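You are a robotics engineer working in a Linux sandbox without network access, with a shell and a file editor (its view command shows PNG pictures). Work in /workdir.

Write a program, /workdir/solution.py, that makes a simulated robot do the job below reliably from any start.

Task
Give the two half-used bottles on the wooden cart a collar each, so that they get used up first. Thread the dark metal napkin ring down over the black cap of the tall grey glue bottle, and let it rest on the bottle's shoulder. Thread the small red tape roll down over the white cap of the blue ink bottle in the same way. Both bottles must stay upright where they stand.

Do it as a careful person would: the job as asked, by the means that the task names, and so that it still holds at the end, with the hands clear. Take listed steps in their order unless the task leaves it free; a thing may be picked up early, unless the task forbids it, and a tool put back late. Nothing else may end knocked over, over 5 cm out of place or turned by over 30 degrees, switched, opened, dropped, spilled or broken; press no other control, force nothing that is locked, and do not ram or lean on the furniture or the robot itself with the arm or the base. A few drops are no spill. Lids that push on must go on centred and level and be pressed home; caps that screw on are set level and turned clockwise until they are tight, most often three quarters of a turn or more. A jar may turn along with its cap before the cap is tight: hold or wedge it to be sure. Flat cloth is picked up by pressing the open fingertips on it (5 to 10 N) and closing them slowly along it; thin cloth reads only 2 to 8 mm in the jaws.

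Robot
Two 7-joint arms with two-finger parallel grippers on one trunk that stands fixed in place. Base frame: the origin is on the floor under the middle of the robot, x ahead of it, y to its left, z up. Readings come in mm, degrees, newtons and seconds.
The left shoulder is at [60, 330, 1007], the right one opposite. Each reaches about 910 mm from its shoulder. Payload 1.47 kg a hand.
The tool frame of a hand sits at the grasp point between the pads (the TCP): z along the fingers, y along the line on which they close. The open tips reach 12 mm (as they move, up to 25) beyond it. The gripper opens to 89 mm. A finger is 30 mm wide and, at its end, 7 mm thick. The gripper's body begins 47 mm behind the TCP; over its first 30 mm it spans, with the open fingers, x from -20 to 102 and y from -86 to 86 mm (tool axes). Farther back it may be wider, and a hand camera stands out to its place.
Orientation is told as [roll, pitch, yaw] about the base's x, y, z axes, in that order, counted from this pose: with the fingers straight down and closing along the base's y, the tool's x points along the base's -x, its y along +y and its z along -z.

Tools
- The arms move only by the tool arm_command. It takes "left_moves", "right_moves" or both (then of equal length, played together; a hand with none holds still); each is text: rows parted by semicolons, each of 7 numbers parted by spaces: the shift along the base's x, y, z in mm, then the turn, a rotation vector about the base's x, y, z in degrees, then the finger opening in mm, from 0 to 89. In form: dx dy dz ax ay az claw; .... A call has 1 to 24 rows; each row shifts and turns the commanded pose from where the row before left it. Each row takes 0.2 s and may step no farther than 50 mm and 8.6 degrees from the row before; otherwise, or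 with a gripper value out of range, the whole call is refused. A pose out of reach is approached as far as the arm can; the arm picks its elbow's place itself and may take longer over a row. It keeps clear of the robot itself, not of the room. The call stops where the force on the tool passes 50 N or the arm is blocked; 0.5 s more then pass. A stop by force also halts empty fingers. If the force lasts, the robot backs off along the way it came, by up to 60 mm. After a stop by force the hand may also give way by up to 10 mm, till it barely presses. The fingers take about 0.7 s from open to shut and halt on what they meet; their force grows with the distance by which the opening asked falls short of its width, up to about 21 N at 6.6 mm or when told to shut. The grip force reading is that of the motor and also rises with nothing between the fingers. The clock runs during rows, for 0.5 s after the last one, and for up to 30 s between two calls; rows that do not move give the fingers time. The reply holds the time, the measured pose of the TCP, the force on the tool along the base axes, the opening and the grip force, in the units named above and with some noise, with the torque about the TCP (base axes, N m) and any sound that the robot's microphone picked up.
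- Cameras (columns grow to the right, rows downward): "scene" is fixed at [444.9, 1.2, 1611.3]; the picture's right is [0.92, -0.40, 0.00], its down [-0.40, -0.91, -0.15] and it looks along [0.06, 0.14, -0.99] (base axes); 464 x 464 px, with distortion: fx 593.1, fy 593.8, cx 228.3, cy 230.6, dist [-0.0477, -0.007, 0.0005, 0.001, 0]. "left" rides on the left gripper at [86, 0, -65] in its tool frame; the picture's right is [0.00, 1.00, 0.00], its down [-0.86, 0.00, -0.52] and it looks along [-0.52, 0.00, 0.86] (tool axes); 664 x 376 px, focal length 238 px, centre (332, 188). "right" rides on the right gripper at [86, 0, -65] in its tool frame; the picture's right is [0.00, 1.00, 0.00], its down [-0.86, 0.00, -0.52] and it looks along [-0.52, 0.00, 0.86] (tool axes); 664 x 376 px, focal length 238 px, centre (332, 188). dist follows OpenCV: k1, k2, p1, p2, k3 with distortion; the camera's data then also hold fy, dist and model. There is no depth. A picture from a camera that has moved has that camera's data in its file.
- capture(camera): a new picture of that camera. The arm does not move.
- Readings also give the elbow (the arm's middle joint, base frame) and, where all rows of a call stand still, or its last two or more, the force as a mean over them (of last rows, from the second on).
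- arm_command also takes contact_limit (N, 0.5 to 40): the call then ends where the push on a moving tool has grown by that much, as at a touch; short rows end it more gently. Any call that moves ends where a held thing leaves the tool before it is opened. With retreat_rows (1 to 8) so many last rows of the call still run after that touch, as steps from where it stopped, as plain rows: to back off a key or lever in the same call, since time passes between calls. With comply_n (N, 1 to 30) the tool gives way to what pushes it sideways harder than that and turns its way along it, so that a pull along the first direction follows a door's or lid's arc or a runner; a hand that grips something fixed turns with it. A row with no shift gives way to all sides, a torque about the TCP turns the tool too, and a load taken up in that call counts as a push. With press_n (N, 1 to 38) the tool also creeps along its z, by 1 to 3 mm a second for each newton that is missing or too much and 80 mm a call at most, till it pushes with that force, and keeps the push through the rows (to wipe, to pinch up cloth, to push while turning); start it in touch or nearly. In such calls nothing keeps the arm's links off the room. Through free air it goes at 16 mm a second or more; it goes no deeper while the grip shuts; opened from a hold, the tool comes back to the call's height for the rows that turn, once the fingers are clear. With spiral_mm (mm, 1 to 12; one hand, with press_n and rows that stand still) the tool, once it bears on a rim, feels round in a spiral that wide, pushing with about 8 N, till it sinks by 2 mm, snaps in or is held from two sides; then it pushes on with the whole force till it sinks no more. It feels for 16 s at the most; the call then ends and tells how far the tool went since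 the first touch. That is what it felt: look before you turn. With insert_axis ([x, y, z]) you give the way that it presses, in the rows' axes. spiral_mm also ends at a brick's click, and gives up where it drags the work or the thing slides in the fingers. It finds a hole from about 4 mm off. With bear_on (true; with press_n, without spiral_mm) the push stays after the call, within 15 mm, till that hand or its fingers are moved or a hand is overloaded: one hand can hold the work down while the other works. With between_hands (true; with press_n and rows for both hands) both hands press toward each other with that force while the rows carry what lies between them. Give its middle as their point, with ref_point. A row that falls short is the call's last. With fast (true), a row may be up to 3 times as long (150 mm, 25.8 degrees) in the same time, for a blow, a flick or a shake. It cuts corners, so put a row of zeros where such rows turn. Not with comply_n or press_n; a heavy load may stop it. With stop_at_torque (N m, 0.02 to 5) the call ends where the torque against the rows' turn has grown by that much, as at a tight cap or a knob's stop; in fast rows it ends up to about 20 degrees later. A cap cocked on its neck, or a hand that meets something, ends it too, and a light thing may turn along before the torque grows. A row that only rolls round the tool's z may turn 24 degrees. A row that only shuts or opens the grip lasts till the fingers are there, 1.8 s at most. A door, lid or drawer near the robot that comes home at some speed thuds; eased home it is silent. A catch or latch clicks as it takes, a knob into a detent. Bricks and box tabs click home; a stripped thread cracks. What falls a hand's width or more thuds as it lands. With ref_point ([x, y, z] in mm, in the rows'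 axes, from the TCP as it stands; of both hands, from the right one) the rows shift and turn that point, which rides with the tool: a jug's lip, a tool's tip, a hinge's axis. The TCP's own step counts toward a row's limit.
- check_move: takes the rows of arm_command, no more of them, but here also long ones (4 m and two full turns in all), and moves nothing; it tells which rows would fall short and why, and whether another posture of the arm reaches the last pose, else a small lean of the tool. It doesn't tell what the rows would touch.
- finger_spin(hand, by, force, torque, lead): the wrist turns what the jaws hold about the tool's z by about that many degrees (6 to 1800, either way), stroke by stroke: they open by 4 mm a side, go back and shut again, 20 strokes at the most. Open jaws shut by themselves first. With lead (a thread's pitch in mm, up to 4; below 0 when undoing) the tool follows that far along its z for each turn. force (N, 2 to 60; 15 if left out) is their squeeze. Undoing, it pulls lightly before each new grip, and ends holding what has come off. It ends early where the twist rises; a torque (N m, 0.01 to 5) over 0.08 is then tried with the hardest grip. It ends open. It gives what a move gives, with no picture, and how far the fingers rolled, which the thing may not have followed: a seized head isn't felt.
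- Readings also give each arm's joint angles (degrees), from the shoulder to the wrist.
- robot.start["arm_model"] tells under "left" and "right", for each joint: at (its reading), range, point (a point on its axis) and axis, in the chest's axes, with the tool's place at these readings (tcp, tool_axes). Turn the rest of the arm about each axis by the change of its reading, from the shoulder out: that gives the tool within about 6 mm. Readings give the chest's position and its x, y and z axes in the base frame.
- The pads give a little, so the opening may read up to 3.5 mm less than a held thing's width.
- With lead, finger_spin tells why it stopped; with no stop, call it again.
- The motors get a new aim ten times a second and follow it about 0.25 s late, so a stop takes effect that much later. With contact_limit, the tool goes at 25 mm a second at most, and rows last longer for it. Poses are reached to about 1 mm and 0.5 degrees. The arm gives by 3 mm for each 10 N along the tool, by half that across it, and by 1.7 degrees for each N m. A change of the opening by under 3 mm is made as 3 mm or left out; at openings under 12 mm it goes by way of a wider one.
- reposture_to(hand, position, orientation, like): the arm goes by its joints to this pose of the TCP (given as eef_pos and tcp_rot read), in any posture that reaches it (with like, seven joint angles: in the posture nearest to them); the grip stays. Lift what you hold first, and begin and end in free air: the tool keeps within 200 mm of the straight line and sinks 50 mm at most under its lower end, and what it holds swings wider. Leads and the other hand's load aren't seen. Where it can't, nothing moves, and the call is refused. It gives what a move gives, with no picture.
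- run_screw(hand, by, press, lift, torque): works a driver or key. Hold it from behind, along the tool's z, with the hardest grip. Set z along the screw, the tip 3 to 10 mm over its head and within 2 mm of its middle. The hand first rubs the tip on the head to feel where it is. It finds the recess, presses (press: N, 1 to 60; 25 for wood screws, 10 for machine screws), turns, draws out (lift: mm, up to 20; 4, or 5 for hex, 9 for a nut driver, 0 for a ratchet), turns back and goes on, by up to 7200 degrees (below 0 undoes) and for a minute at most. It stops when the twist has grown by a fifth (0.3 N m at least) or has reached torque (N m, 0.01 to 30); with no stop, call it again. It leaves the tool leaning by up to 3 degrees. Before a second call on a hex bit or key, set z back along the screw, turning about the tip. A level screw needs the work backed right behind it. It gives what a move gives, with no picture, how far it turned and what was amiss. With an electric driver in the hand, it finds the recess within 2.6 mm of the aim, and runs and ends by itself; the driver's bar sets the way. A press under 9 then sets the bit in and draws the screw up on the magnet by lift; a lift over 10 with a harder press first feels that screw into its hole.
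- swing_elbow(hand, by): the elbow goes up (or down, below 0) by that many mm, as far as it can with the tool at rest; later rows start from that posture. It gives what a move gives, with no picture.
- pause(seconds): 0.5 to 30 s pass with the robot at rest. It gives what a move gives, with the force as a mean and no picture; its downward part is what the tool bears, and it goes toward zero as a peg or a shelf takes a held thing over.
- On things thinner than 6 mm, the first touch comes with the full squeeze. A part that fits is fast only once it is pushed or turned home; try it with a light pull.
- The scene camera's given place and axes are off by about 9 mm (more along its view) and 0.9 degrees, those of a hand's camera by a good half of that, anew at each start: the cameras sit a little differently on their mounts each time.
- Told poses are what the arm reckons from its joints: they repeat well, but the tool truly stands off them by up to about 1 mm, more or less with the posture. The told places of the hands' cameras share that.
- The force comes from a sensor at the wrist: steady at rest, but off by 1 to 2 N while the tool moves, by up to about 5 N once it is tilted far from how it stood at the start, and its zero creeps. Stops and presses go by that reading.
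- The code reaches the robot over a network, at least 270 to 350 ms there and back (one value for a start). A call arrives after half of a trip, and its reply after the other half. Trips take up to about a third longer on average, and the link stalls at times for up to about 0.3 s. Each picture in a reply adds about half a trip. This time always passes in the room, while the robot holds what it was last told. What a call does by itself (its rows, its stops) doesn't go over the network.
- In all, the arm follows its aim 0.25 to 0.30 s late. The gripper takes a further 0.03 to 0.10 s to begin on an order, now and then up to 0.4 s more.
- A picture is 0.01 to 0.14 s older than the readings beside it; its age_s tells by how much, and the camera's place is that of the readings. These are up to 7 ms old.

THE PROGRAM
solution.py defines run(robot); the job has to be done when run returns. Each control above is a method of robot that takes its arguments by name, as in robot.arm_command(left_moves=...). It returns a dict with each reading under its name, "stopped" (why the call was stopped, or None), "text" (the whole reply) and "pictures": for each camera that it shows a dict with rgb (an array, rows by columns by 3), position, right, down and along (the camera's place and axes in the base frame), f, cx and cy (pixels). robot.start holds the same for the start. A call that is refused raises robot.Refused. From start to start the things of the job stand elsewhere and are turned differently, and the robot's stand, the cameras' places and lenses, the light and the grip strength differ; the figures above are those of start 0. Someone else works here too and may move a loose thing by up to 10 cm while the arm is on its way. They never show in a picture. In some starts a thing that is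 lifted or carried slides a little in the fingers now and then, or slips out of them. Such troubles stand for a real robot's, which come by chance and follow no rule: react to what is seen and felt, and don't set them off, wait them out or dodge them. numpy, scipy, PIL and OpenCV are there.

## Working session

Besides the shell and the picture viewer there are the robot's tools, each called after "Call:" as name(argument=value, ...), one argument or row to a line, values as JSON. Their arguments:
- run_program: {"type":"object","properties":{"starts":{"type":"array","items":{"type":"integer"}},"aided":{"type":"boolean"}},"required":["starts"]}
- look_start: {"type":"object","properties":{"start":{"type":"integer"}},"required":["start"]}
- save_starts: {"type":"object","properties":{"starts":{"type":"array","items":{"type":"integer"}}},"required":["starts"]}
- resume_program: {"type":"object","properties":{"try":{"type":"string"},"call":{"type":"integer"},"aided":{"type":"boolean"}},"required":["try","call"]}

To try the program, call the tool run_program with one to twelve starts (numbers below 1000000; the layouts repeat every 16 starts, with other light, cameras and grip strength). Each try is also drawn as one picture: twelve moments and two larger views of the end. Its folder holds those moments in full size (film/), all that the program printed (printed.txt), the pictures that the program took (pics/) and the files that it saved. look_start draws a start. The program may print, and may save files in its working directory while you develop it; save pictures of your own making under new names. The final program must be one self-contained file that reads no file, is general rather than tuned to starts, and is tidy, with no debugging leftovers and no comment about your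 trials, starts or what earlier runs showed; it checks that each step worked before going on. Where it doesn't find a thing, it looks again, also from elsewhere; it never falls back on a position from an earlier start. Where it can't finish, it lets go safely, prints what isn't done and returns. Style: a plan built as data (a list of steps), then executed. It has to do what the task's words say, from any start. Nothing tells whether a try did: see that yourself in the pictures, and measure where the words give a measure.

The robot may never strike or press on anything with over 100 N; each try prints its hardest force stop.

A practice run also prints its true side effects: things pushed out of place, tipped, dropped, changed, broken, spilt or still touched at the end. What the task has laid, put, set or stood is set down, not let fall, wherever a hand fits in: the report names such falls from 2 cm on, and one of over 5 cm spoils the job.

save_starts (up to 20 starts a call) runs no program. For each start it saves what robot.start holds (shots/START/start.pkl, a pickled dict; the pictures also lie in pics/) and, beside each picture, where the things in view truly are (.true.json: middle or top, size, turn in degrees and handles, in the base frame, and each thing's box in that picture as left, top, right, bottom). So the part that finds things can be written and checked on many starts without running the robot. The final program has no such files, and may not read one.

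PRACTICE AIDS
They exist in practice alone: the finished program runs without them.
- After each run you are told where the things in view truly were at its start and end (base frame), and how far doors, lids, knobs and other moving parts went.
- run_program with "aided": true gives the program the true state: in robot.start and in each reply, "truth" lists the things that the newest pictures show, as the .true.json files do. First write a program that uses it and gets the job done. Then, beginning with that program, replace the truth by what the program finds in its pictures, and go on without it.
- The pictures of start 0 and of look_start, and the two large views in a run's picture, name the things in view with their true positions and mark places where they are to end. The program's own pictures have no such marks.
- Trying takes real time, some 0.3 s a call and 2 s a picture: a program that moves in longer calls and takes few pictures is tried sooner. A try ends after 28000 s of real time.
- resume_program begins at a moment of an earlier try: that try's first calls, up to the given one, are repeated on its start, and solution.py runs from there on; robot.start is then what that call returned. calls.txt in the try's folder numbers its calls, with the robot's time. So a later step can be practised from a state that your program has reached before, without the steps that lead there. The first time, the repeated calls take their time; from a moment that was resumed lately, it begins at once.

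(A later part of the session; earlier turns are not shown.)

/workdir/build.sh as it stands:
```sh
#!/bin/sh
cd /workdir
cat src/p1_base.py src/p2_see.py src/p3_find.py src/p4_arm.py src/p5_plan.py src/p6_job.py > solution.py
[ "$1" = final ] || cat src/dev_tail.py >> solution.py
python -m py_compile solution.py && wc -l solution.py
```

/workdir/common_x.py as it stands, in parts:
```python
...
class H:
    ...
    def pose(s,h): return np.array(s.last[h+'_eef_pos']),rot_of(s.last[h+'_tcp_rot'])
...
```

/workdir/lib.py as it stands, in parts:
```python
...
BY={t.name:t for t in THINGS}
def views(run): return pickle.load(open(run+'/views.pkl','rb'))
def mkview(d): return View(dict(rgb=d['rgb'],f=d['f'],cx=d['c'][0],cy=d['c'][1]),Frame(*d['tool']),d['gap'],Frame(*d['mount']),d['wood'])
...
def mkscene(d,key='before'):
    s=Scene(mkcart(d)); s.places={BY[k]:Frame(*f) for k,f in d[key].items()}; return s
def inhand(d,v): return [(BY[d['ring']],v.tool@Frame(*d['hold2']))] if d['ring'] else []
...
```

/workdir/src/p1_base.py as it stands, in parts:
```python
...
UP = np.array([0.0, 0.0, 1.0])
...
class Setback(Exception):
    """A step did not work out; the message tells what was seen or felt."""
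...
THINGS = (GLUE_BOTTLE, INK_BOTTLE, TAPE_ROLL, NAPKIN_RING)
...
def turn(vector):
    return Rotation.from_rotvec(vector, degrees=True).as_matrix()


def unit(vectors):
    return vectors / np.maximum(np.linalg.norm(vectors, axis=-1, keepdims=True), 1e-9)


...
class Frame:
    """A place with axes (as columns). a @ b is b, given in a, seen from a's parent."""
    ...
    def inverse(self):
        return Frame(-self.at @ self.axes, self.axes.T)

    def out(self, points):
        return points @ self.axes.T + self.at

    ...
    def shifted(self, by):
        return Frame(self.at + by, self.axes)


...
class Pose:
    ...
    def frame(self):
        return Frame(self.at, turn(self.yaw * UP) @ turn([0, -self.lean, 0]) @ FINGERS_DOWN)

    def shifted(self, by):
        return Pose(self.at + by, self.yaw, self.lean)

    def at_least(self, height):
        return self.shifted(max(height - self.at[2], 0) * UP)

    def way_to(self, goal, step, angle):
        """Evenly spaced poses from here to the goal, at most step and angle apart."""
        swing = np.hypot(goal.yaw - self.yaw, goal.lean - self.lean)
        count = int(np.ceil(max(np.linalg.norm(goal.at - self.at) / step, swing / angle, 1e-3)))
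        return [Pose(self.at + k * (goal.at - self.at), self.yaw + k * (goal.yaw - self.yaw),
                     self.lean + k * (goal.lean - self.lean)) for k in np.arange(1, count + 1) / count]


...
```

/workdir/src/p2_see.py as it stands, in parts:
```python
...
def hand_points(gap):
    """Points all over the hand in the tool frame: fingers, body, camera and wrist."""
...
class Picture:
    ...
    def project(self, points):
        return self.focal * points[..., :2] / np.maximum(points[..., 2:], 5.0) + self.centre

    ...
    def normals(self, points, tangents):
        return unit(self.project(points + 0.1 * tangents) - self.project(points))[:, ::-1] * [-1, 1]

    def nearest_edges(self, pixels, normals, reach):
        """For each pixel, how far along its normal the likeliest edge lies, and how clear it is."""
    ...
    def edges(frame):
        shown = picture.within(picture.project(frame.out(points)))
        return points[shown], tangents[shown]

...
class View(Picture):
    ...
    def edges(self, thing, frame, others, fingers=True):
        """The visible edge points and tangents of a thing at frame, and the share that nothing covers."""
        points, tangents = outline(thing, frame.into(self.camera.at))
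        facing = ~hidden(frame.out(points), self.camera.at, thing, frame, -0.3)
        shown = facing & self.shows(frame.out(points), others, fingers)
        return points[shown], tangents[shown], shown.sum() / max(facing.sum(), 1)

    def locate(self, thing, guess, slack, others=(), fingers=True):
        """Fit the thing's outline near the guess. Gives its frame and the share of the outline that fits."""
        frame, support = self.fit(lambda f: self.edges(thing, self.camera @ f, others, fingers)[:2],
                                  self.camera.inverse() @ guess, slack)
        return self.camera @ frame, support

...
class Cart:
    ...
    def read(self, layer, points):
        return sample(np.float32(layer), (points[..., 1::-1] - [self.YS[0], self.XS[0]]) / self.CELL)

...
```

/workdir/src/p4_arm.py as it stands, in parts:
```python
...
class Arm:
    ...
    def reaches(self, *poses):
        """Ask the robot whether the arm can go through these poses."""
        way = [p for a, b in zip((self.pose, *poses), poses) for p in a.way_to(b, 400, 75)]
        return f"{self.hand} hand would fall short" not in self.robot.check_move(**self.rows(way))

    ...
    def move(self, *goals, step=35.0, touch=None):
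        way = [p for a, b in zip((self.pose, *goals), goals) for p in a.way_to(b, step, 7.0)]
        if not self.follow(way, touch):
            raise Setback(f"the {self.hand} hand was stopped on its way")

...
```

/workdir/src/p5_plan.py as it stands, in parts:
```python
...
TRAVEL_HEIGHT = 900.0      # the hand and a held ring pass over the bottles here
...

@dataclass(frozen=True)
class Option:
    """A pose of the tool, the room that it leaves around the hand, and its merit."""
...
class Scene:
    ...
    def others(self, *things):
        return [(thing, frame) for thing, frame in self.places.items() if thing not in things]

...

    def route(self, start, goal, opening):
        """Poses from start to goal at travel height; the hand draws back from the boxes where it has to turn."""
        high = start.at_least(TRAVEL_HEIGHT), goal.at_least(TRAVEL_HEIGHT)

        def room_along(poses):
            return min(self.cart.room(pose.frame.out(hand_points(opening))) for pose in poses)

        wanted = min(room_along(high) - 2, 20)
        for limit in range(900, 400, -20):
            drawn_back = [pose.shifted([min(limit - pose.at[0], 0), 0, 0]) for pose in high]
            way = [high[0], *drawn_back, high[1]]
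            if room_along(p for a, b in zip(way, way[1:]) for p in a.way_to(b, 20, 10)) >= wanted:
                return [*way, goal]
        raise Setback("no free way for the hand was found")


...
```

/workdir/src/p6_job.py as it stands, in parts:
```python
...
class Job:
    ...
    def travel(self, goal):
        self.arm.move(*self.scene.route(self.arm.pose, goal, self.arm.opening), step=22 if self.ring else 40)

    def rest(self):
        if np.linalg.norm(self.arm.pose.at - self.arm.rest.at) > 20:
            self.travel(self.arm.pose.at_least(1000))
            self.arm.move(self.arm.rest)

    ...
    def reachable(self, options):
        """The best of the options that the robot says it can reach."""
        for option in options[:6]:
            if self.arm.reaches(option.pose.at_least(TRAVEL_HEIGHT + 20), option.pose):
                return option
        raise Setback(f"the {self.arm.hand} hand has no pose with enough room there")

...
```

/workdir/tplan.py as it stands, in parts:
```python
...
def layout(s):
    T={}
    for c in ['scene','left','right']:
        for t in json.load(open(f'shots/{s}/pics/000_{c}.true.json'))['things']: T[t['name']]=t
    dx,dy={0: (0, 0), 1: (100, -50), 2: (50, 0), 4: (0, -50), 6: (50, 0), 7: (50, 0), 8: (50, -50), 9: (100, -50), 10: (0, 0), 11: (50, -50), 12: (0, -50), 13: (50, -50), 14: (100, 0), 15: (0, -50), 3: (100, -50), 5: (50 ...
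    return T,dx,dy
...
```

```bash
cd /workdir && python - <<'EOF'
s=open('src/p5_plan.py').read()
i=s.index('    def route(self'); j=s.index('@dataclass(frozen=True)\nclass Transfer')
s=s[:i]+'''    def route(self, arm, goal):
        """Poses that lead to the goal at travel height; the hand draws back where it needs room or reach to turn."""
        high = arm.pose.at_least(TRAVEL_HEIGHT), goal.at_least(TRAVEL_HEIGHT)

        def room_along(poses):
            return min(self.cart.room(pose.frame.out(hand_points(arm.opening))) for pose in poses)

        room, strain = min(room_along(high) - 2, 20), max(0.9, *map(arm.strain, high)) + 0.05
        for limit in range(860, 400, -20):
            way = [high[0], *(pose.shifted([min(limit - pose.at[0], 0), 0, 0]) for pose in high), high[1]]
            poses = [p for a, b in zip(way, way[1:]) for p in a.way_to(b, 20, 10)]
            if max(map(arm.strain, poses)) <= strain and room_along(poses) >= room:
                return [*way, goal]
        raise Setback(f"no free way for the {arm.hand} hand was found")


'''+s[j:]
open('src/p5_plan.py','w').write(s)
s=open('src/p6_job.py').read()
s=s.replace("self.scene.route(self.arm.pose, goal, self.arm.opening)","self.scene.route(self.arm, goal)")
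s=s.replace("            self.arm.move(self.arm.rest)","            self.travel(self.arm.rest)")
s=s.replace("if self.arm.reaches(option.pose.at_least(TRAVEL_HEIGHT + 20), option.pose):","if self.arm.reaches(*self.scene.route(self.arm, option.pose.at_least(TRAVEL_HEIGHT + 20)), option.pose):")
open('src/p6_job.py','w').write(s)
EOF
./build.sh; cat > tbias.py <<'EOF'
from lib import *
import tplan
NM={'napkin ring':'napkin ring','glue bottle':'glue bottle','tape roll':'paper tape roll','ink bottle':'ink bottle'}
R={}
for run in sorted(sum([glob.glob('runs/'+p) for p in sys.argv[1:]],[])):
    T=tplan.layout(int(run.split('start')[1])%16)[0]
    for d in views(run):
        v=mkview(d); s=mkscene(d,'after'); h=inhand(d,v)
        for n in d['seen']:
            t=BY[n]; true=np.r_[T[NM[n]]['centre'][:2],730.]; f=s.places[t]
            if np.linalg.norm(f.at-true)>5: continue
            mid=true+t.height/2*UP; dist=np.linalg.norm(mid-v.camera.at); off=np.linalg.norm((true-v.tool.at)[:2])
            if off>15: continue
            ray=(mid-v.camera.at)/dist; hor=unit(ray*[1,1,0]); perp=np.cross(np.cross(ray,UP),ray); perp=unit(perp)
            g,sup=v.locate(t,f,(8,8,8,0,0,0),s.others(t)+h)
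            key=(n,int(np.digitize(v.tool.at[2],[775,820,875,905])))
            R.setdefault(key,[]).append([dist,(g.at-true)@ray,(g.at-true)@perp,(g.at-true)@hor,(f.at-true)@hor,(f.at-true)@np.cross(UP,hor),sup])
        if h and abs(h[0][1].at[2]-730)<3:
            t,f=h[0]; true=np.r_[T[NM[t.name]]['centre'][:2],730.]
            if np.linalg.norm(f.at-true)<5:
                mid=true+t.height/2*UP; dist=np.linalg.norm(mid-v.camera.at); ray=(mid-v.camera.at)/dist; hor=unit(ray*[1,1,0]); perp=unit(np.cross(np.cross(ray,UP),ray))
                R.setdefault((t.name,-1),[]).append([dist,(f.at-true)@ray,(f.at-true)@perp,(f.at-true)@hor,(f.at-true)@hor,(f.at-true)@np.cross(UP,hor),0])
print('dist, free: ray perp hor | used: hor side, sup')
for k in sorted(R): a=np.array(R[k]); print(k,len(a),a.mean(0),a.std(0)[1:-1])
EOF
python tbias.py '007*' '008*'
```

```text
1160 solution.py
dist, free: ray perp hor | used: hor side, sup
('glue bottle', 3) 16 [179.61   1.14   0.78   1.3    1.01  -0.1    0.9 ] [0.94 0.71 0.69 0.87 0.81]
('glue bottle', 4) 7 [203.9    2.01   0.76   1.61   1.08  -0.06   0.94] [0.59 0.71 0.74 0.83 0.78]
('ink bottle', 2) 8 [159.33   0.65   0.42   0.7    0.59  -0.25   0.91] [0.42 0.62 0.55 0.8  0.8 ]
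('ink bottle', 3) 13 [178.15   1.18   0.46   1.04   0.71   0.08   0.92] [0.78 0.54 0.6  0.71 0.62]
('napkin ring', -1) 5 [119.39  -0.03  -0.47  -0.32  -0.32  -0.36   0.  ] [0.07 0.59 0.38 0.38 0.96]
('napkin ring', 0) 5 [119.3    0.66  -0.4    0.32  -0.06  -0.15   0.92] [0.47 0.47 0.61 0.66 0.85]
('napkin ring', 1) 5 [140.42   0.86  -0.22   0.42  -0.01  -0.19   0.9 ] [0.42 0.54 0.56 0.66 0.79]
('napkin ring', 3) 7 [229.26   1.54  -0.01   0.54   0.19  -0.05   0.85] [3.42 1.04 1.25 0.96 0.89]
('tape roll', -1) 7 [118.83   1.48  -0.74   0.91   0.91   0.03   0.  ] [0.53 0.65 0.71 0.71 1.  ]
('tape roll', 0) 7 [118.7    1.54  -0.75   0.93   0.29  -0.33   0.96] [0.46 0.55 0.56 0.73 0.64]
('tape roll', 1) 7 [138.76   1.32  -0.52   0.63  -0.12  -0.31   0.94] [0.35 0.64 0.52 0.72 0.63]
('tape roll', 3) 7 [224.64   1.04  -0.05   0.39   0.01  -0.21   0.91] [0.8  0.68 0.46 0.72 0.75]
```

Call:
run_program(
  starts=[1028,1031,1033,1034,1035,1036,1037,1038,1039,1026],
)

```text
start 1028: the program ran to its end; ended at 133 s after 66 calls; force stops 0; side effects: none; picture: runs/009_start1028/film.png
truly, at the start (base frame, mm): napkin ring middle [594.0, 86.0, 739.0], turned 28.0 degrees; glue bottle middle [532.0, 161.0, 792.0], turned 107.0 degrees; paper tape roll middle [516.0, -30.0, 737.0], turned -4.0 degrees; ink bottle middle [670.0, -130.0, 777.0], turned -130.0 degrees; small keepsake box lid middle [820.0, 100.0, 945.0], turned -90.0 degrees; small keepsake box middle [820.0, 100.0, 907.0], turned -90.0 degrees; keepsake box lid middle [815.0, 100.0, 836.0], turned -90.0 degrees; booklet middle [613.0, 16.0, 653.0], turned -177.0 degrees
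truly, at the end (base frame, mm): napkin ring middle [532.0, 161.0, 836.0], turned -41.0 degrees; glue bottle middle [532.0, 161.0, 792.0], turned 107.0 degrees; paper tape roll middle [670.0, -131.0, 812.0], turned -4.0 degrees; ink bottle middle [670.0, -130.0, 777.0], turned -130.0 degrees; card box lid middle [785.0, -195.0, 911.0], turned -90.0 degrees; gift card middle [785.0, -240.0, 930.0], turned -100.0 degrees; card box middle [785.0, -195.0, 828.0], turned -90.0 degrees; paper bouquet middle [889.0, -210.0, 1087.0], turned -90.0 degrees; album box middle [890.0, -200.0, 850.0], turned -90.0 degrees; small keepsake box lid middle [820.0, 100.0, 945.0], turned -90.0 degrees; small keepsake box middle [820.0, 100.0, 907.0], turned -90.0 degrees; keepsake box lid middle [815.0, 100.0, 836.0], turned -90.0 degrees; flat gift bag middle [574.0, -372.0, 754.0], turned -84.0 degrees; keepsake box middle [815.0, 100.0, 790.0], turned -90.0 degrees; flat gift bag middle [570.0, -372.0, 747.0], turned -95.0 degrees; flat gift bag middle [571.0, -367.0, 740.0], turned -92.0 degrees
truly, parts that move: cart pull out tray slides from 0 (shut) to 260 (open) mm: 0 at the start, 0 to 0 on the way, 0 at the end
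clear the hands: no free way for the right hand was found
clear the hands: no free way for the right hand was found
clear the hands: no free way for the right hand was found
NOT DONE: clear the hands

start 1031: the program ran to its end; ended at 171 s after 88 calls; force stops 0; side effects: none; picture: runs/009_start1031/film.png
truly, at the start (base frame, mm): napkin ring middle [555.0, -94.0, 739.0], turned -106.0 degrees; glue bottle middle [658.0, 84.0, 792.0], turned 106.0 degrees; paper tape roll middle [554.0, 120.0, 737.0], turned -84.0 degrees; ink bottle middle [730.0, -64.0, 777.0], turned -67.0 degrees
truly, at the end (base frame, mm): napkin ring middle [638.0, -89.0, 739.0], turned -107.0 degrees; glue bottle middle [658.0, 84.0, 792.0], turned 106.0 degrees; paper tape roll middle [729.0, -64.0, 812.0], turned -84.0 degrees; ink bottle middle [730.0, -64.0, 777.0], turned -67.0 degrees; card box lid middle [835.0, -145.0, 911.0], turned -90.0 degrees; gift card middle [835.0, -190.0, 930.0], turned -100.0 degrees; card box middle [835.0, -145.0, 828.0], turned -90.0 degrees; paper bouquet middle [939.0, -160.0, 1087.0], turned -90.0 degrees; small keepsake box lid middle [870.0, 150.0, 945.0], turned -90.0 degrees; album box middle [940.0, -150.0, 850.0], turned -90.0 degrees; small keepsake box middle [870.0, 150.0, 907.0], turned -90.0 degrees; keepsake box lid middle [865.0, 150.0, 836.0], turned -90.0 degrees; keepsake box middle [865.0, 150.0, 790.0], turned -90.0 degrees; flat gift bag middle [624.0, -322.0, 754.0], turned -84.0 degrees; flat gift bag middle [620.0, -321.0, 747.0], turned -95.0 degrees; flat gift bag middle [622.0, -317.0, 740.0], turned -92.0 degrees
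truly, parts that move: cart pull out tray slides from 0 (shut) to 260 (open) mm: 0 at the start, 0 to 0 on the way, 0 at the end
thread the napkin ring onto the glue bottle: the napkin ring is not in sight
thread the napkin ring onto the glue bottle: the right hand was stopped on its way
thread the napkin ring onto the glue bottle: no free way for the right hand was found
thread the napkin ring onto the glue bottle: no free way for the right hand was found
thread the napkin ring onto the glue bottle: no free way for the right hand was found
thread the napkin ring onto the glue bottle: no free way for the right hand was found
thread the napkin ring onto the glue bottle: no free way for the right hand was found
thread the napkin ring onto the glue bottle: no free way for the right hand was found
thread the napkin ring onto the glue bottle: no free way for the right hand was found
thread the napkin ring onto the glue bottle: no free way for the right hand was found
NOT DONE: thread the napkin ring onto the glue bottle
clear the hands: no free way for the right hand was found
clear the hands: no free way for the right hand was found
clear the hands: no free way for the right hand was found
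NOT DONE: clear the hands

start 1033: the program ran to its end; ended at 131 s after 62 calls; force stops 0; side effects: none; picture: runs/009_start1033/film.png
truly, at the start (base frame, mm): napkin ring middle [742.0, 38.0, 739.0], turned -15.0 degrees; glue bottle middle [755.0, 163.0, 792.0], turned 145.0 degrees; paper tape roll middle [610.0, 180.0, 737.0], turned 170.0 degrees; ink bottle middle [776.0, -177.0, 777.0], turned 179.0 degrees
truly, at the end (base frame, mm): napkin ring middle [756.0, 163.0, 836.0], turned 0.0 degrees; glue bottle middle [755.0, 163.0, 792.0], turned 145.0 degrees; paper tape roll middle [775.0, -177.0, 812.0], turned 148.0 degrees; ink bottle middle [776.0, -177.0, 777.0], turned 179.0 degrees; flat gift bag middle [674.0, -372.0, 754.0], turned -84.0 degrees; flat gift bag middle [670.0, -371.0, 747.0], turned -95.0 degrees; flat gift bag middle [672.0, -367.0, 740.0], turned -92.0 degrees; flat gift bag middle [672.0, -371.0, 733.0], turned -84.0 degrees
truly, parts that move: cart pull out tray slides from 0 (shut) to 260 (open) mm: 0 at the start, 0 to 0 on the way, 0 at the end

start 1034: the program ran to its end; ended at 106 s after 53 calls; force stops 0; side effects: none; picture: runs/009_start1034/film.png
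truly, at the start (base frame, mm): napkin ring middle [624.0, 14.0, 739.0], turned 9.0 degrees; glue bottle middle [520.0, 129.0, 792.0], turned 114.0 degrees; paper tape roll middle [590.0, 234.0, 737.0], turned 112.0 degrees; ink bottle middle [505.0, 15.0, 777.0], turned 130.0 degrees; gift card middle [785.0, -190.0, 930.0], turned -100.0 degrees; card box lid middle [785.0, -145.0, 911.0], turned -90.0 degrees; flat gift bag middle [574.0, -322.0, 754.0], turned -84.0 degrees; flat gift bag middle [570.0, -322.0, 747.0], turned -95.0 degrees; flat gift bag middle [571.0, -317.0, 740.0], turned -92.0 degrees; flat gift bag middle [572.0, -321.0, 733.0], turned -84.0 degrees; card box middle [785.0, -145.0, 828.0], turned -90.0 degrees; envelope middle [602.0, -233.0, 661.0], turned -178.0 degrees; magazine middle [601.0, -227.0, 653.0], turned -177.0 degrees
truly, at the end (base frame, mm): napkin ring middle [519.0, 129.0, 836.0], turned -22.0 degrees; glue bottle middle [520.0, 129.0, 792.0], turned 114.0 degrees; paper tape roll middle [504.0, 14.0, 812.0], turned 92.0 degrees; ink bottle middle [505.0, 15.0, 777.0], turned 130.0 degrees; flat gift bag middle [574.0, -322.0, 754.0], turned -84.0 degrees; flat gift bag middle [570.0, -322.0, 747.0], turned -95.0 degrees; flat gift bag middle [571.0, -317.0, 740.0], turned -92.0 degrees; flat gift bag middle [572.0, -321.0, 733.0], turned -84.0 degrees; gift card middle [785.0, -190.0, 930.0], turned -100.0 degrees
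truly, parts that move: cart pull out tray slides from 0 (shut) to 260 (open) mm: 0 at the start, 0 to 0 on the way, 0 at the end

start 1035: the program ran to its end; ended at 131 s after 66 calls; force stops 0; side effects: none; picture: runs/009_start1035/film.png
truly, at the start (base frame, mm): napkin ring middle [729.0, -58.0, 739.0], turned 87.0 degrees; glue bottle middle [650.0, 142.0, 792.0], turned 9.0 degrees; paper tape roll middle [561.0, 6.0, 737.0], turned -33.0 degrees; ink bottle middle [625.0, -4.0, 777.0], turned 169.0 degrees; card box lid middle [835.0, -195.0, 911.0], turned -90.0 degrees; gift card middle [835.0, -240.0, 930.0], turned -100.0 degrees; flat gift bag middle [624.0, -372.0, 754.0], turned -84.0 degrees; flat gift bag middle [620.0, -371.0, 747.0], turned -95.0 degrees; flat gift bag middle [622.0, -367.0, 740.0], turned -92.0 degrees; flat gift bag middle [622.0, -371.0, 733.0], turned -84.0 degrees
truly, at the end (base frame, mm): napkin ring middle [650.0, 142.0, 836.0], turned 107.0 degrees; glue bottle middle [650.0, 142.0, 792.0], turned 9.0 degrees; paper tape roll middle [625.0, -4.0, 812.0], turned -22.0 degrees; ink bottle middle [625.0, -4.0, 777.0], turned 169.0 degrees; small keepsake box lid middle [870.0, 100.0, 945.0], turned -90.0 degrees; small keepsake box middle [870.0, 100.0, 907.0], turned -90.0 degrees; card box lid middle [835.0, -195.0, 911.0], turned -90.0 degrees; keepsake box lid middle [865.0, 100.0, 836.0], turned -90.0 degrees; envelope middle [665.0, 21.0, 662.0], turned -174.0 degrees; card box middle [835.0, -195.0, 828.0], turned -90.0 degrees; keepsake box middle [865.0, 100.0, 790.0], turned -90.0 degrees; booklet middle [663.0, 16.0, 653.0], turned -177.0 degrees; flat gift bag middle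 [624.0, -372.0, 754.0], turned -84.0 degrees; album box middle [940.0, -200.0, 850.0], turned -90.0 degrees; flat gift bag middle [620.0, -371.0, 747.0], turned -95.0 degrees; flat gift bag middle [622.0, -367.0, 740.0], turned -92.0 degrees
truly, parts that move: cart pull out tray slides from 0 (shut) to 260 (open) mm: 0 at the start, 0 to 0 on the way, 0 at the end
thread the napkin ring onto the glue bottle: the napkin ring is not in sight
clear the hands: no free way for the left hand was found
clear the hands: no free way for the left hand was found
clear the hands: no free way for the left hand was found
NOT DONE: clear the hands

start 1036: the program ran to its end; ended at 104 s after 51 calls; force stops 0; side effects: none; picture: runs/009_start1036/film.png
truly, at the start (base frame, mm): napkin ring middle [658.0, -128.0, 739.0], turned -13.0 degrees; glue bottle middle [508.0, -81.0, 792.0], turned 118.0 degrees; paper tape roll middle [511.0, 178.0, 737.0], turned -147.0 degrees; ink bottle middle [493.0, 51.0, 777.0], turned -122.0 degrees; small keepsake box lid middle [820.0, 100.0, 945.0], turned -90.0 degrees; small keepsake box middle [820.0, 100.0, 907.0], turned -90.0 degrees; keepsake box lid middle [815.0, 100.0, 836.0], turned -90.0 degrees
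truly, at the end (base frame, mm): napkin ring middle [509.0, -81.0, 836.0], turned 27.0 degrees; glue bottle middle [508.0, -81.0, 792.0], turned 118.0 degrees; paper tape roll middle [511.0, 178.0, 737.0], turned -147.0 degrees; ink bottle middle [493.0, 51.0, 777.0], turned -122.0 degrees; flat gift bag middle [574.0, -372.0, 754.0], turned -84.0 degrees; flat gift bag middle [570.0, -372.0, 747.0], turned -95.0 degrees; flat gift bag middle [571.0, -367.0, 740.0], turned -92.0 degrees; flat gift bag middle [572.0, -371.0, 733.0], turned -84.0 degrees; gift card middle [785.0, -240.0, 930.0], turned -100.0 degrees; card box lid middle [785.0, -195.0, 911.0], turned -90.0 degrees
truly, parts that move: cart pull out tray slides from 0 (shut) to 260 (open) mm: 0 at the start, 0 to 0 on the way, 0 at the end
thread the tape roll onto the ink bottle: no free way for the left hand was found
thread the tape roll onto the ink bottle: no free way for the left hand was found
thread the tape roll onto the ink bottle: no free way for the left hand was found
thread the tape roll onto the ink bottle: no free way for the left hand was found
thread the tape roll onto the ink bottle: no free way for the left hand was found
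thread the tape roll onto the ink bottle: no free way for the left hand was found
thread the tape roll onto the ink bottle: no free way for the left hand was found
thread the tape roll onto the ink bottle: no free way for the left hand was found
thread the tape roll onto the ink bottle: no free way for the left hand was found
thread the tape roll onto the ink bottle: no free way for the left hand was found
NOT DONE: thread the tape roll onto the ink bottle

start 1037: the program ran to its end; ended at 146 s after 73 calls; force stops 0; side effects: none; picture: runs/009_start1037/film.png
truly, at the start (base frame, mm): napkin ring middle [585.0, -160.0, 739.0], turned 78.0 degrees; glue bottle middle [661.0, -169.0, 792.0], turned 27.0 degrees; paper tape roll middle [572.0, -9.0, 737.0], turned 87.0 degrees; ink bottle middle [665.0, -6.0, 777.0], turned -111.0 degrees; small keepsake box lid middle [870.0, 100.0, 945.0], turned -90.0 degrees; envelope middle [665.0, 21.0, 662.0], turned -174.0 degrees; booklet middle [663.0, 16.0, 653.0], turned -177.0 degrees; magazine middle [661.0, 20.0, 648.0], turned 179.0 degrees; small keepsake box middle [870.0, 100.0, 907.0], turned -90.0 degrees
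truly, at the end (base frame, mm): napkin ring middle [662.0, -168.0, 836.0], turned 168.0 degrees; glue bottle middle [661.0, -169.0, 792.0], turned 27.0 degrees; paper tape roll middle [665.0, -6.0, 812.0], turned 82.0 degrees; ink bottle middle [665.0, -6.0, 777.0], turned -111.0 degrees; small keepsake box lid middle [870.0, 100.0, 945.0], turned -90.0 degrees; small keepsake box middle [870.0, 100.0, 907.0], turned -90.0 degrees; card box lid middle [835.0, -195.0, 911.0], turned -90.0 degrees; keepsake box lid middle [865.0, 100.0, 836.0], turned -90.0 degrees; gift card middle [835.0, -240.0, 930.0], turned -100.0 degrees; card box middle [835.0, -195.0, 828.0], turned -90.0 degrees; keepsake box middle [865.0, 100.0, 790.0], turned -90.0 degrees; album box middle [940.0, -200.0, 850.0], turned -90.0 degrees; cart pull out tray middle [740.0, -230.0, 635.0], slid to 0.0 (shut 0.0, open 260.0); flat gift bag middle [624.0, -372.0, 754.0], turned -84.0 degrees; flat gift bag middle [622.0, -367.0, 740.0], turned -92.0 degrees; flat gift bag middle [620.0, -371.0, 747.0], turned -95.0 degrees
truly, parts that move: cart pull out tray slides from 0 (shut) to 260 (open) mm: 0 at the start, 0 to 0 on the way, 0 at the end
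thread the napkin ring onto the glue bottle: things no longer stand as they did
clear the hands: no free way for the right hand was found
clear the hands: no free way for the right hand was found
clear the hands: no free way for the right hand was found
NOT DONE: clear the hands

start 1038: the program ran to its end; ended at 134 s after 64 calls; force stops 0; side effects: none; picture: runs/009_start1038/film.png
truly, at the start (base frame, mm): napkin ring middle [671.0, -24.0, 739.0], turned -141.0 degrees; glue bottle middle [741.0, -96.0, 792.0], turned -26.0 degrees; paper tape roll middle [622.0, 57.0, 737.0], turned -65.0 degrees; ink bottle middle [711.0, 190.0, 777.0], turned 134.0 degrees; flat gift bag middle [674.0, -322.0, 754.0], turned -84.0 degrees; flat gift bag middle [670.0, -322.0, 747.0], turned -95.0 degrees; flat gift bag middle [671.0, -317.0, 740.0], turned -92.0 degrees; flat gift bag middle [672.0, -321.0, 733.0], turned -84.0 degrees
truly, at the end (base frame, mm): napkin ring middle [742.0, -97.0, 836.0], turned -143.0 degrees; glue bottle middle [741.0, -96.0, 792.0], turned -26.0 degrees; paper tape roll middle [711.0, 190.0, 812.0], turned -57.0 degrees; ink bottle middle [711.0, 190.0, 777.0], turned 134.0 degrees; flat gift bag middle [674.0, -322.0, 754.0], turned -84.0 degrees; flat gift bag middle [670.0, -322.0, 747.0], turned -95.0 degrees; flat gift bag middle [671.0, -317.0, 740.0], turned -92.0 degrees; flat gift bag middle [672.0, -321.0, 733.0], turned -84.0 degrees
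truly, parts that move: cart pull out tray slides from 0 (shut) to 260 (open) mm: 0 at the start, 0 to 0 on the way, 0 at the end

start 1039: the program ran to its end; ended at 175 s after 82 calls; force stops 0; side effects: none; picture: runs/009_start1039/film.png
truly, at the start (base frame, mm): napkin ring middle [617.0, -159.0, 739.0], turned 145.0 degrees; glue bottle middle [629.0, -88.0, 792.0], turned 0.0 degrees; paper tape roll middle [643.0, -13.0, 737.0], turned 89.0 degrees; ink bottle middle [527.0, 25.0, 777.0], turned 3.0 degrees; flat gift bag middle [574.0, -372.0, 754.0], turned -84.0 degrees; flat gift bag middle [570.0, -372.0, 747.0], turned -95.0 degrees; flat gift bag middle [571.0, -367.0, 740.0], turned -92.0 degrees; flat gift bag middle [572.0, -371.0, 733.0], turned -84.0 degrees; gift card middle [785.0, -240.0, 930.0], turned -100.0 degrees; card box lid middle [785.0, -195.0, 911.0], turned -90.0 degrees; small keepsake box lid middle [820.0, 100.0, 945.0], turned -90.0 degrees; envelope middle [602.0, -283.0, 661.0], turned -178.0 degrees; small keepsake box middle [820.0, 100.0, 907.0], turned -90.0 degrees; magazine middle [601.0, -277.0, 653.0], turned -177.0 degrees; keepsake box lid middle [815.0, 100.0, 836.0], turned -90.0 degrees; booklet middle [607.0, -282.0, 647.0], turned -178.0 degrees
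truly, at the end (base frame, mm): napkin ring middle [630.0, -88.0, 836.0], turned -126.0 degrees; glue bottle middle [629.0, -88.0, 792.0], turned 0.0 degrees; paper tape roll middle [527.0, 25.0, 812.0], turned 113.0 degrees; ink bottle middle [527.0, 25.0, 777.0], turned 3.0 degrees; flat gift bag middle [574.0, -372.0, 754.0], turned -84.0 degrees; flat gift bag middle [570.0, -372.0, 747.0], turned -95.0 degrees; flat gift bag middle [571.0, -367.0, 740.0], turned -92.0 degrees; flat gift bag middle [572.0, -371.0, 733.0], turned -84.0 degrees; gift card middle [785.0, -240.0, 930.0], turned -100.0 degrees; card box lid middle [785.0, -195.0, 911.0], turned -90.0 degrees; envelope middle [602.0, -283.0, 661.0], turned -178.0 degrees
truly, parts that move: cart pull out tray slides from 0 (shut) to 260 (open) mm: 0 at the start, 0 to 0 on the way, 0 at the end
thread the napkin ring onto the glue bottle: the right hand was stopped on its way

start 1026: the program ran to its end; ended at 151 s after 73 calls; force stops 0; side effects: none; picture: runs/009_start1026/film.png
truly, at the start (base frame, mm): napkin ring middle [704.0, 111.0, 739.0], turned 111.0 degrees; glue bottle middle [670.0, -58.0, 792.0], turned -71.0 degrees; paper tape roll middle [556.0, 98.0, 737.0], turned -9.0 degrees; ink bottle middle [568.0, 12.0, 777.0], turned -27.0 degrees; flat gift bag middle [624.0, -322.0, 754.0], turned -84.0 degrees; flat gift bag middle [620.0, -322.0, 747.0], turned -95.0 degrees; flat gift bag middle [621.0, -317.0, 740.0], turned -92.0 degrees; flat gift bag middle [622.0, -321.0, 733.0], turned -84.0 degrees; gift card middle [835.0, -190.0, 930.0], turned -100.0 degrees; card box lid middle [835.0, -145.0, 911.0], turned -90.0 degrees; envelope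 middle [652.0, -233.0, 661.0], turned -178.0 degrees; magazine middle [656.0, -231.0, 658.0], turned 178.0 degrees; magazine middle [651.0, -227.0, 653.0], turned -177.0 degrees; booklet middle [657.0, -232.0, 647.0], turned -178.0 degrees; card box middle [835.0, -145.0, 828.0], turned -90.0 degrees
truly, at the end (base frame, mm): napkin ring middle [670.0, -58.0, 836.0], turned 109.0 degrees; glue bottle middle [670.0, -58.0, 792.0], turned -71.0 degrees; paper tape roll middle [568.0, 12.0, 812.0], turned 30.0 degrees; ink bottle middle [568.0, 12.0, 777.0], turned -27.0 degrees; flat gift bag middle [624.0, -322.0, 754.0], turned -84.0 degrees; flat gift bag middle [620.0, -322.0, 747.0], turned -95.0 degrees; flat gift bag middle [621.0, -317.0, 740.0], turned -92.0 degrees; flat gift bag middle [622.0, -321.0, 733.0], turned -84.0 degrees
truly, parts that move: cart pull out tray slides from 0 (shut) to 260 (open) mm: 0 at the start, 0 to 0 on the way, 0 at the end
thread the napkin ring onto the glue bottle: things no longer stand as they did
```

```bash
cd /workdir && python brief.py '009*' | sed 's/\(recover \)\{2,\}/recover* /g' | cut -c1-700; python tbias.py '007*' '008*' '009*'
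```

```text
009_start1026 [left y10 l22 r21 s0.0] recover [left y10 l22 r22 s0.0] [left y0 l22 r45 s0.0] creep z855.3 creep z827.8 [right y-40 l8 r26 s0.0] [right y0 l7 r61 s0.0] creep z803.0 cpu 11
009_start1028 [left y80 l8 r23 s0.0] [left y10 l9 r122 s0.0] creep z827.6 [right y0 l15 r95 s0.0] [right y0 l14 r22 s0.3] creep z802.8 recover* cpu 9
009_start1031 [left y0 l-0 r27 s0.0] no-napk@5 recover look_around [right y-80 l8 r7 s0.0] [right y20 l8 r50 s0.7] SLIP#41[641.1, -65.4, 907.0] recover look_around recover* [right y0 l22 r64 s0.0] [right y0 l22 r29 s0.0] creep z802.6 recover* cpu 12
009_start1033 [left y0 l22 r37 s0.1] [left y10 l23 r22 s0.0] creep z827.1 [right y20 l22 r96 s0.3] [right y-10 l22 r32 s0.0] creep z802.6 cpu 9
009_start1034 [left y30 l8 r28 s0.0] [left y0 l9 r57 s0.0] creep z826.9 [left y20 l-0 r37 s0.0] [left y0 l-1 r24 s0.0] creep z802.9 cpu 8
009_start1035 [left y20 l30 r15 s0.8] no-napk@5 recover look_around [left y-10 l15 r5 s0.4] [left y10 l16 r70 s0.0] creep z826.7 [left y0 l8 r23 s0.0] [left y0 l7 r55 s0.0] creep z802.4 recover* cpu 9
009_start1036 [right y-40 l15 r22 s0.0] [right y0 l15 r64 s0.0] creep z826.5 recover* cpu 10
009_start1037 [right y-50 l15 r22 s0.0] recover [right y-90 l-0 r23 s0.0] [right y-10 l-0 r62 s0.0] creep z826.6 [right y0 l8 r38 s0.0] [right y0 l7 r44 s0.2] creep z802.6 recover* cpu 9
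009_start1038 [right y0 l15 r28 s0.0] [right y0 l16 r57 s0.2] creep z827.5 [left y0 l8 r87 s0.0] [left y10 l6 r41 s0.1] creep z802.6 cpu 8
009_start1039 [right y-260 l15 r20 s0.2] [right y0 l15 r51 s0.0] SLIP#33[559.9, -149.4, 903.7] recover look_around [right y-80 l-0 r26 s0.0] [right y0 l0 r32 s0.1] creep z827.1 [right y-40 l22 r12 s0.0] [right y0 l22 r94 s0.0] creep z803.1 cpu 11
dist, free: ray perp hor | used: hor side, sup
('glue bottle', 3) 35 [176.24   0.78   0.64   0.99   0.84  -0.14   0.93] [1.1  0.74 1.   0.95 0.78]
('glue bottle', 4) 16 [200.45   1.69   0.54   1.29   0.81  -0.2    0.96] [0.91 0.74 1.01 0.92 0.72]
('ink bottle', 2) 18 [160.83   0.24   0.46   0.52   0.58  -0.34   0.92] [1.03 0.54 0.79 0.71 0.77]
('ink bottle', 3) 30 [179.93   0.98   0.48   0.94   0.68  -0.12   0.93] [0.74 0.51 0.65 0.65 0.71]
('napkin ring', -1) 11 [115.02  -0.11  -0.54  -0.38  -0.38  -0.42   0.  ] [0.52 0.47 0.45 0.45 0.72]
('napkin ring', 0) 11 [114.93   0.47  -0.4    0.2   -0.15  -0.26   0.92] [0.52 0.39 0.49 0.49 0.61]
('napkin ring', 1) 11 [136.36   0.56  -0.27   0.2   -0.14  -0.26   0.91] [0.57 0.42 0.57 0.55 0.57]
('napkin ring', 3) 17 [225.     0.66  -0.3   -0.03  -0.22  -0.19   0.89] [2.5  1.05 1.35 1.12 0.75]
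('tape roll', -1) 16 [117.08   1.34  -0.55   0.87   0.87  -0.27   0.  ] [0.54 0.57 0.66 0.66 0.88]
('tape roll', 0) 16 [116.94   1.26  -0.61   0.76   0.23  -0.4    0.96] [0.5  0.47 0.54 0.6  0.65]
('tape roll', 1) 16 [138.08   1.04  -0.45   0.45  -0.13  -0.37   0.94] [0.44 0.53 0.54 0.61 0.58]
('tape roll', 3) 16 [226.16   0.4   -0.16   0.02  -0.14  -0.4    0.93] [0.83 0.69 0.69 0.75 0.68]
```

```bash
cd /workdir && cat > tshape.py <<'EOF'
from lib import *
import tplan,dataclasses
NM={'napkin ring':'napkin ring','glue bottle':'glue bottle','tape roll':'paper tape roll','ink bottle':'ink bottle'}
obs={t.name:[] for t in THINGS}
for run in sorted(sum([glob.glob('runs/'+p) for p in sys.argv[1:]],[])):
    T=tplan.layout(int(run.split('start')[1])%16)[0]
    for d in views(run):
        s=mkscene(d,'after'); tool=Frame(*d['tool'])
        for n in d['seen']:
            t=BY[n]; true=np.r_[T[NM[n]]['centre'][:2],730.]; f=s.places[t]
            if np.linalg.norm(f.at-true)>5 or np.linalg.norm((true-tool.at)[:2])>15: continue
            if t.bore and tool.at[2]>820 or not t.bore and not d['ring']: continue
            v=mkview(d); del v.tint; obs[n].append((v,f,true,s.others(t)+inhand(d,v)))
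for t in THINGS:
    O=obs[t.name]
    for it in range(4):
        prof=np.array(t.profile); K=len(prof); n=2*K+1; H=np.zeros((n,n)); g=np.zeros(n); E=[]; rms=[]
        for v,f,true,oth in O:
            f,_=v.locate(t,f,(8,8,8,0,0,0),oth); p,tg,_=v.edges(t,f,oth); c=v.camera.inverse()@f
            px=v.project(c.out(p)); nr=v.normals(c.out(p),tg@c.axes.T); off,cl=v.nearest_edges(px,nr,2)
            J=lambda m: np.sum((v.project(c.out(p+.01*m))-px)*nr,1)*100
            rad=unit(p*[1,1,0]); inner=(np.hypot(p[:,0],p[:,1])<t.bore+.1)*1.
            W=np.stack([np.interp(p[:,2],prof[:,1],np.eye(K)[k]) for k in range(K)],1)
            A=np.c_[W*(J(rad)*(1-inner))[:,None],W*J(UP)[:,None],J(rad)*inner]; B=np.stack([J(e) for e in np.eye(3)],1)
            w=cl/(1+(off/.6)**2)*4; rms.append(np.sqrt(np.sum(w*off**2)/w.sum()))
            e=f.at-true; P=np.eye(3)/.8**2
            ray=unit((true-v.camera.at)*[1,1,0]); E.append([e@ray,e[2]])
            BB=np.linalg.inv((B.T*w)@B+P); AB=(A.T*w)@B; gb=(B.T*w)@off-P@e
            H+=(A.T*w)@A-AB@BB@AB.T; g+=(A.T*w)@off-AB@BB@gb
        H+=np.eye(n)*1
        if t.bore: H[:2,:2]+=1e6*np.array([[1,-1],[-1,1]])
        x=np.linalg.solve(H,g)
        print(t.name,len(O),np.array(t.profile).ravel(),'%.2f'%t.bore,'rms %.3f'%np.mean(rms),'err hor,z',np.mean(E,0),np.std(E,0))
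        t=dataclasses.replace(t,profile=tuple(map(tuple,prof+x[:2*K].reshape(2,K).T)),bore=t.bore+x[-1])
EOF
python tshape.py '007*' '008*' '009*'
```

```text
glue bottle 35 [ 21.    0.   21.   87.5  12.6  97.5  12.3 123.3] 0.00 rms 0.332 err hor,z [ 1.15 -0.53] [0.99 0.91]
glue bottle 35 [ 20.9    2.2   20.79  88.42  12.44  98.4   12.01 123.52] 0.00 rms 0.309 err hor,z [0.07 0.03] [0.83 0.62]
glue bottle 35 [ 20.93   2.61  20.79  88.57  12.42  98.61  11.94 123.58] 0.00 rms 0.308 err hor,z [-0.04  0.  ] [0.81 0.6 ]
glue bottle 35 [ 20.95   2.72  20.79  88.58  12.42  98.65  11.92 123.59] 0.00 rms 0.308 err hor,z [-0.05 -0.01] [0.81 0.61]
ink bottle 32 [16.9  0.  16.9 66.  10.5 73.6 10.2 93. ] 0.00 rms 0.334 err hor,z [ 0.74 -0.2 ] [0.77 0.82]
ink bottle 32 [16.93  1.36 16.75 66.38 10.46 74.35 10.11 93.1 ] 0.00 rms 0.317 err hor,z [0.04 0.07] [0.65 0.68]
ink bottle 32 [16.99  1.66 16.74 66.36 10.47 74.5  10.09 93.13] 0.00 rms 0.316 err hor,z [-0.    0.03] [0.64 0.68]
ink bottle 32 [17.02  1.78 16.75 66.3  10.48 74.53 10.09 93.13] 0.00 rms 0.317 err hor,z [-0.01  0.01] [0.63 0.67]
tape roll 32 [21.8  0.  21.8 15. ] 14.40 rms 0.250 err hor,z [ 0.61 -1.08] [0.56 0.48]
tape roll 32 [21.66 -0.49 21.66 14.37] 14.43 rms 0.228 err hor,z [ 0.01 -0.05] [0.51 0.49]
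tape roll 32 [21.65 -0.57 21.65 14.33] 14.42 rms 0.230 err hor,z [ 0.02 -0.01] [0.52 0.49]
tape roll 32 [21.65 -0.59 21.65 14.33] 14.42 rms 0.230 err hor,z [ 0.01 -0.  ] [0.52 0.49]
napkin ring 22 [18.  0. 18. 18.] 15.40 rms 0.343 err hor,z [ 0.2  -0.54] [0.53 0.49]
napkin ring 22 [17.94 -0.42 17.94 17.69] 15.21 rms 0.289 err hor,z [-0.05 -0.04] [0.56 0.47]
napkin ring 22 [17.93 -0.54 17.93 17.66] 15.16 rms 0.278 err hor,z [-0.05 -0.01] [0.58 0.47]
napkin ring 22 [17.93 -0.58 17.93 17.66] 15.14 rms 0.276 err hor,z [-0.04 -0.  ] [0.6  0.47]
```

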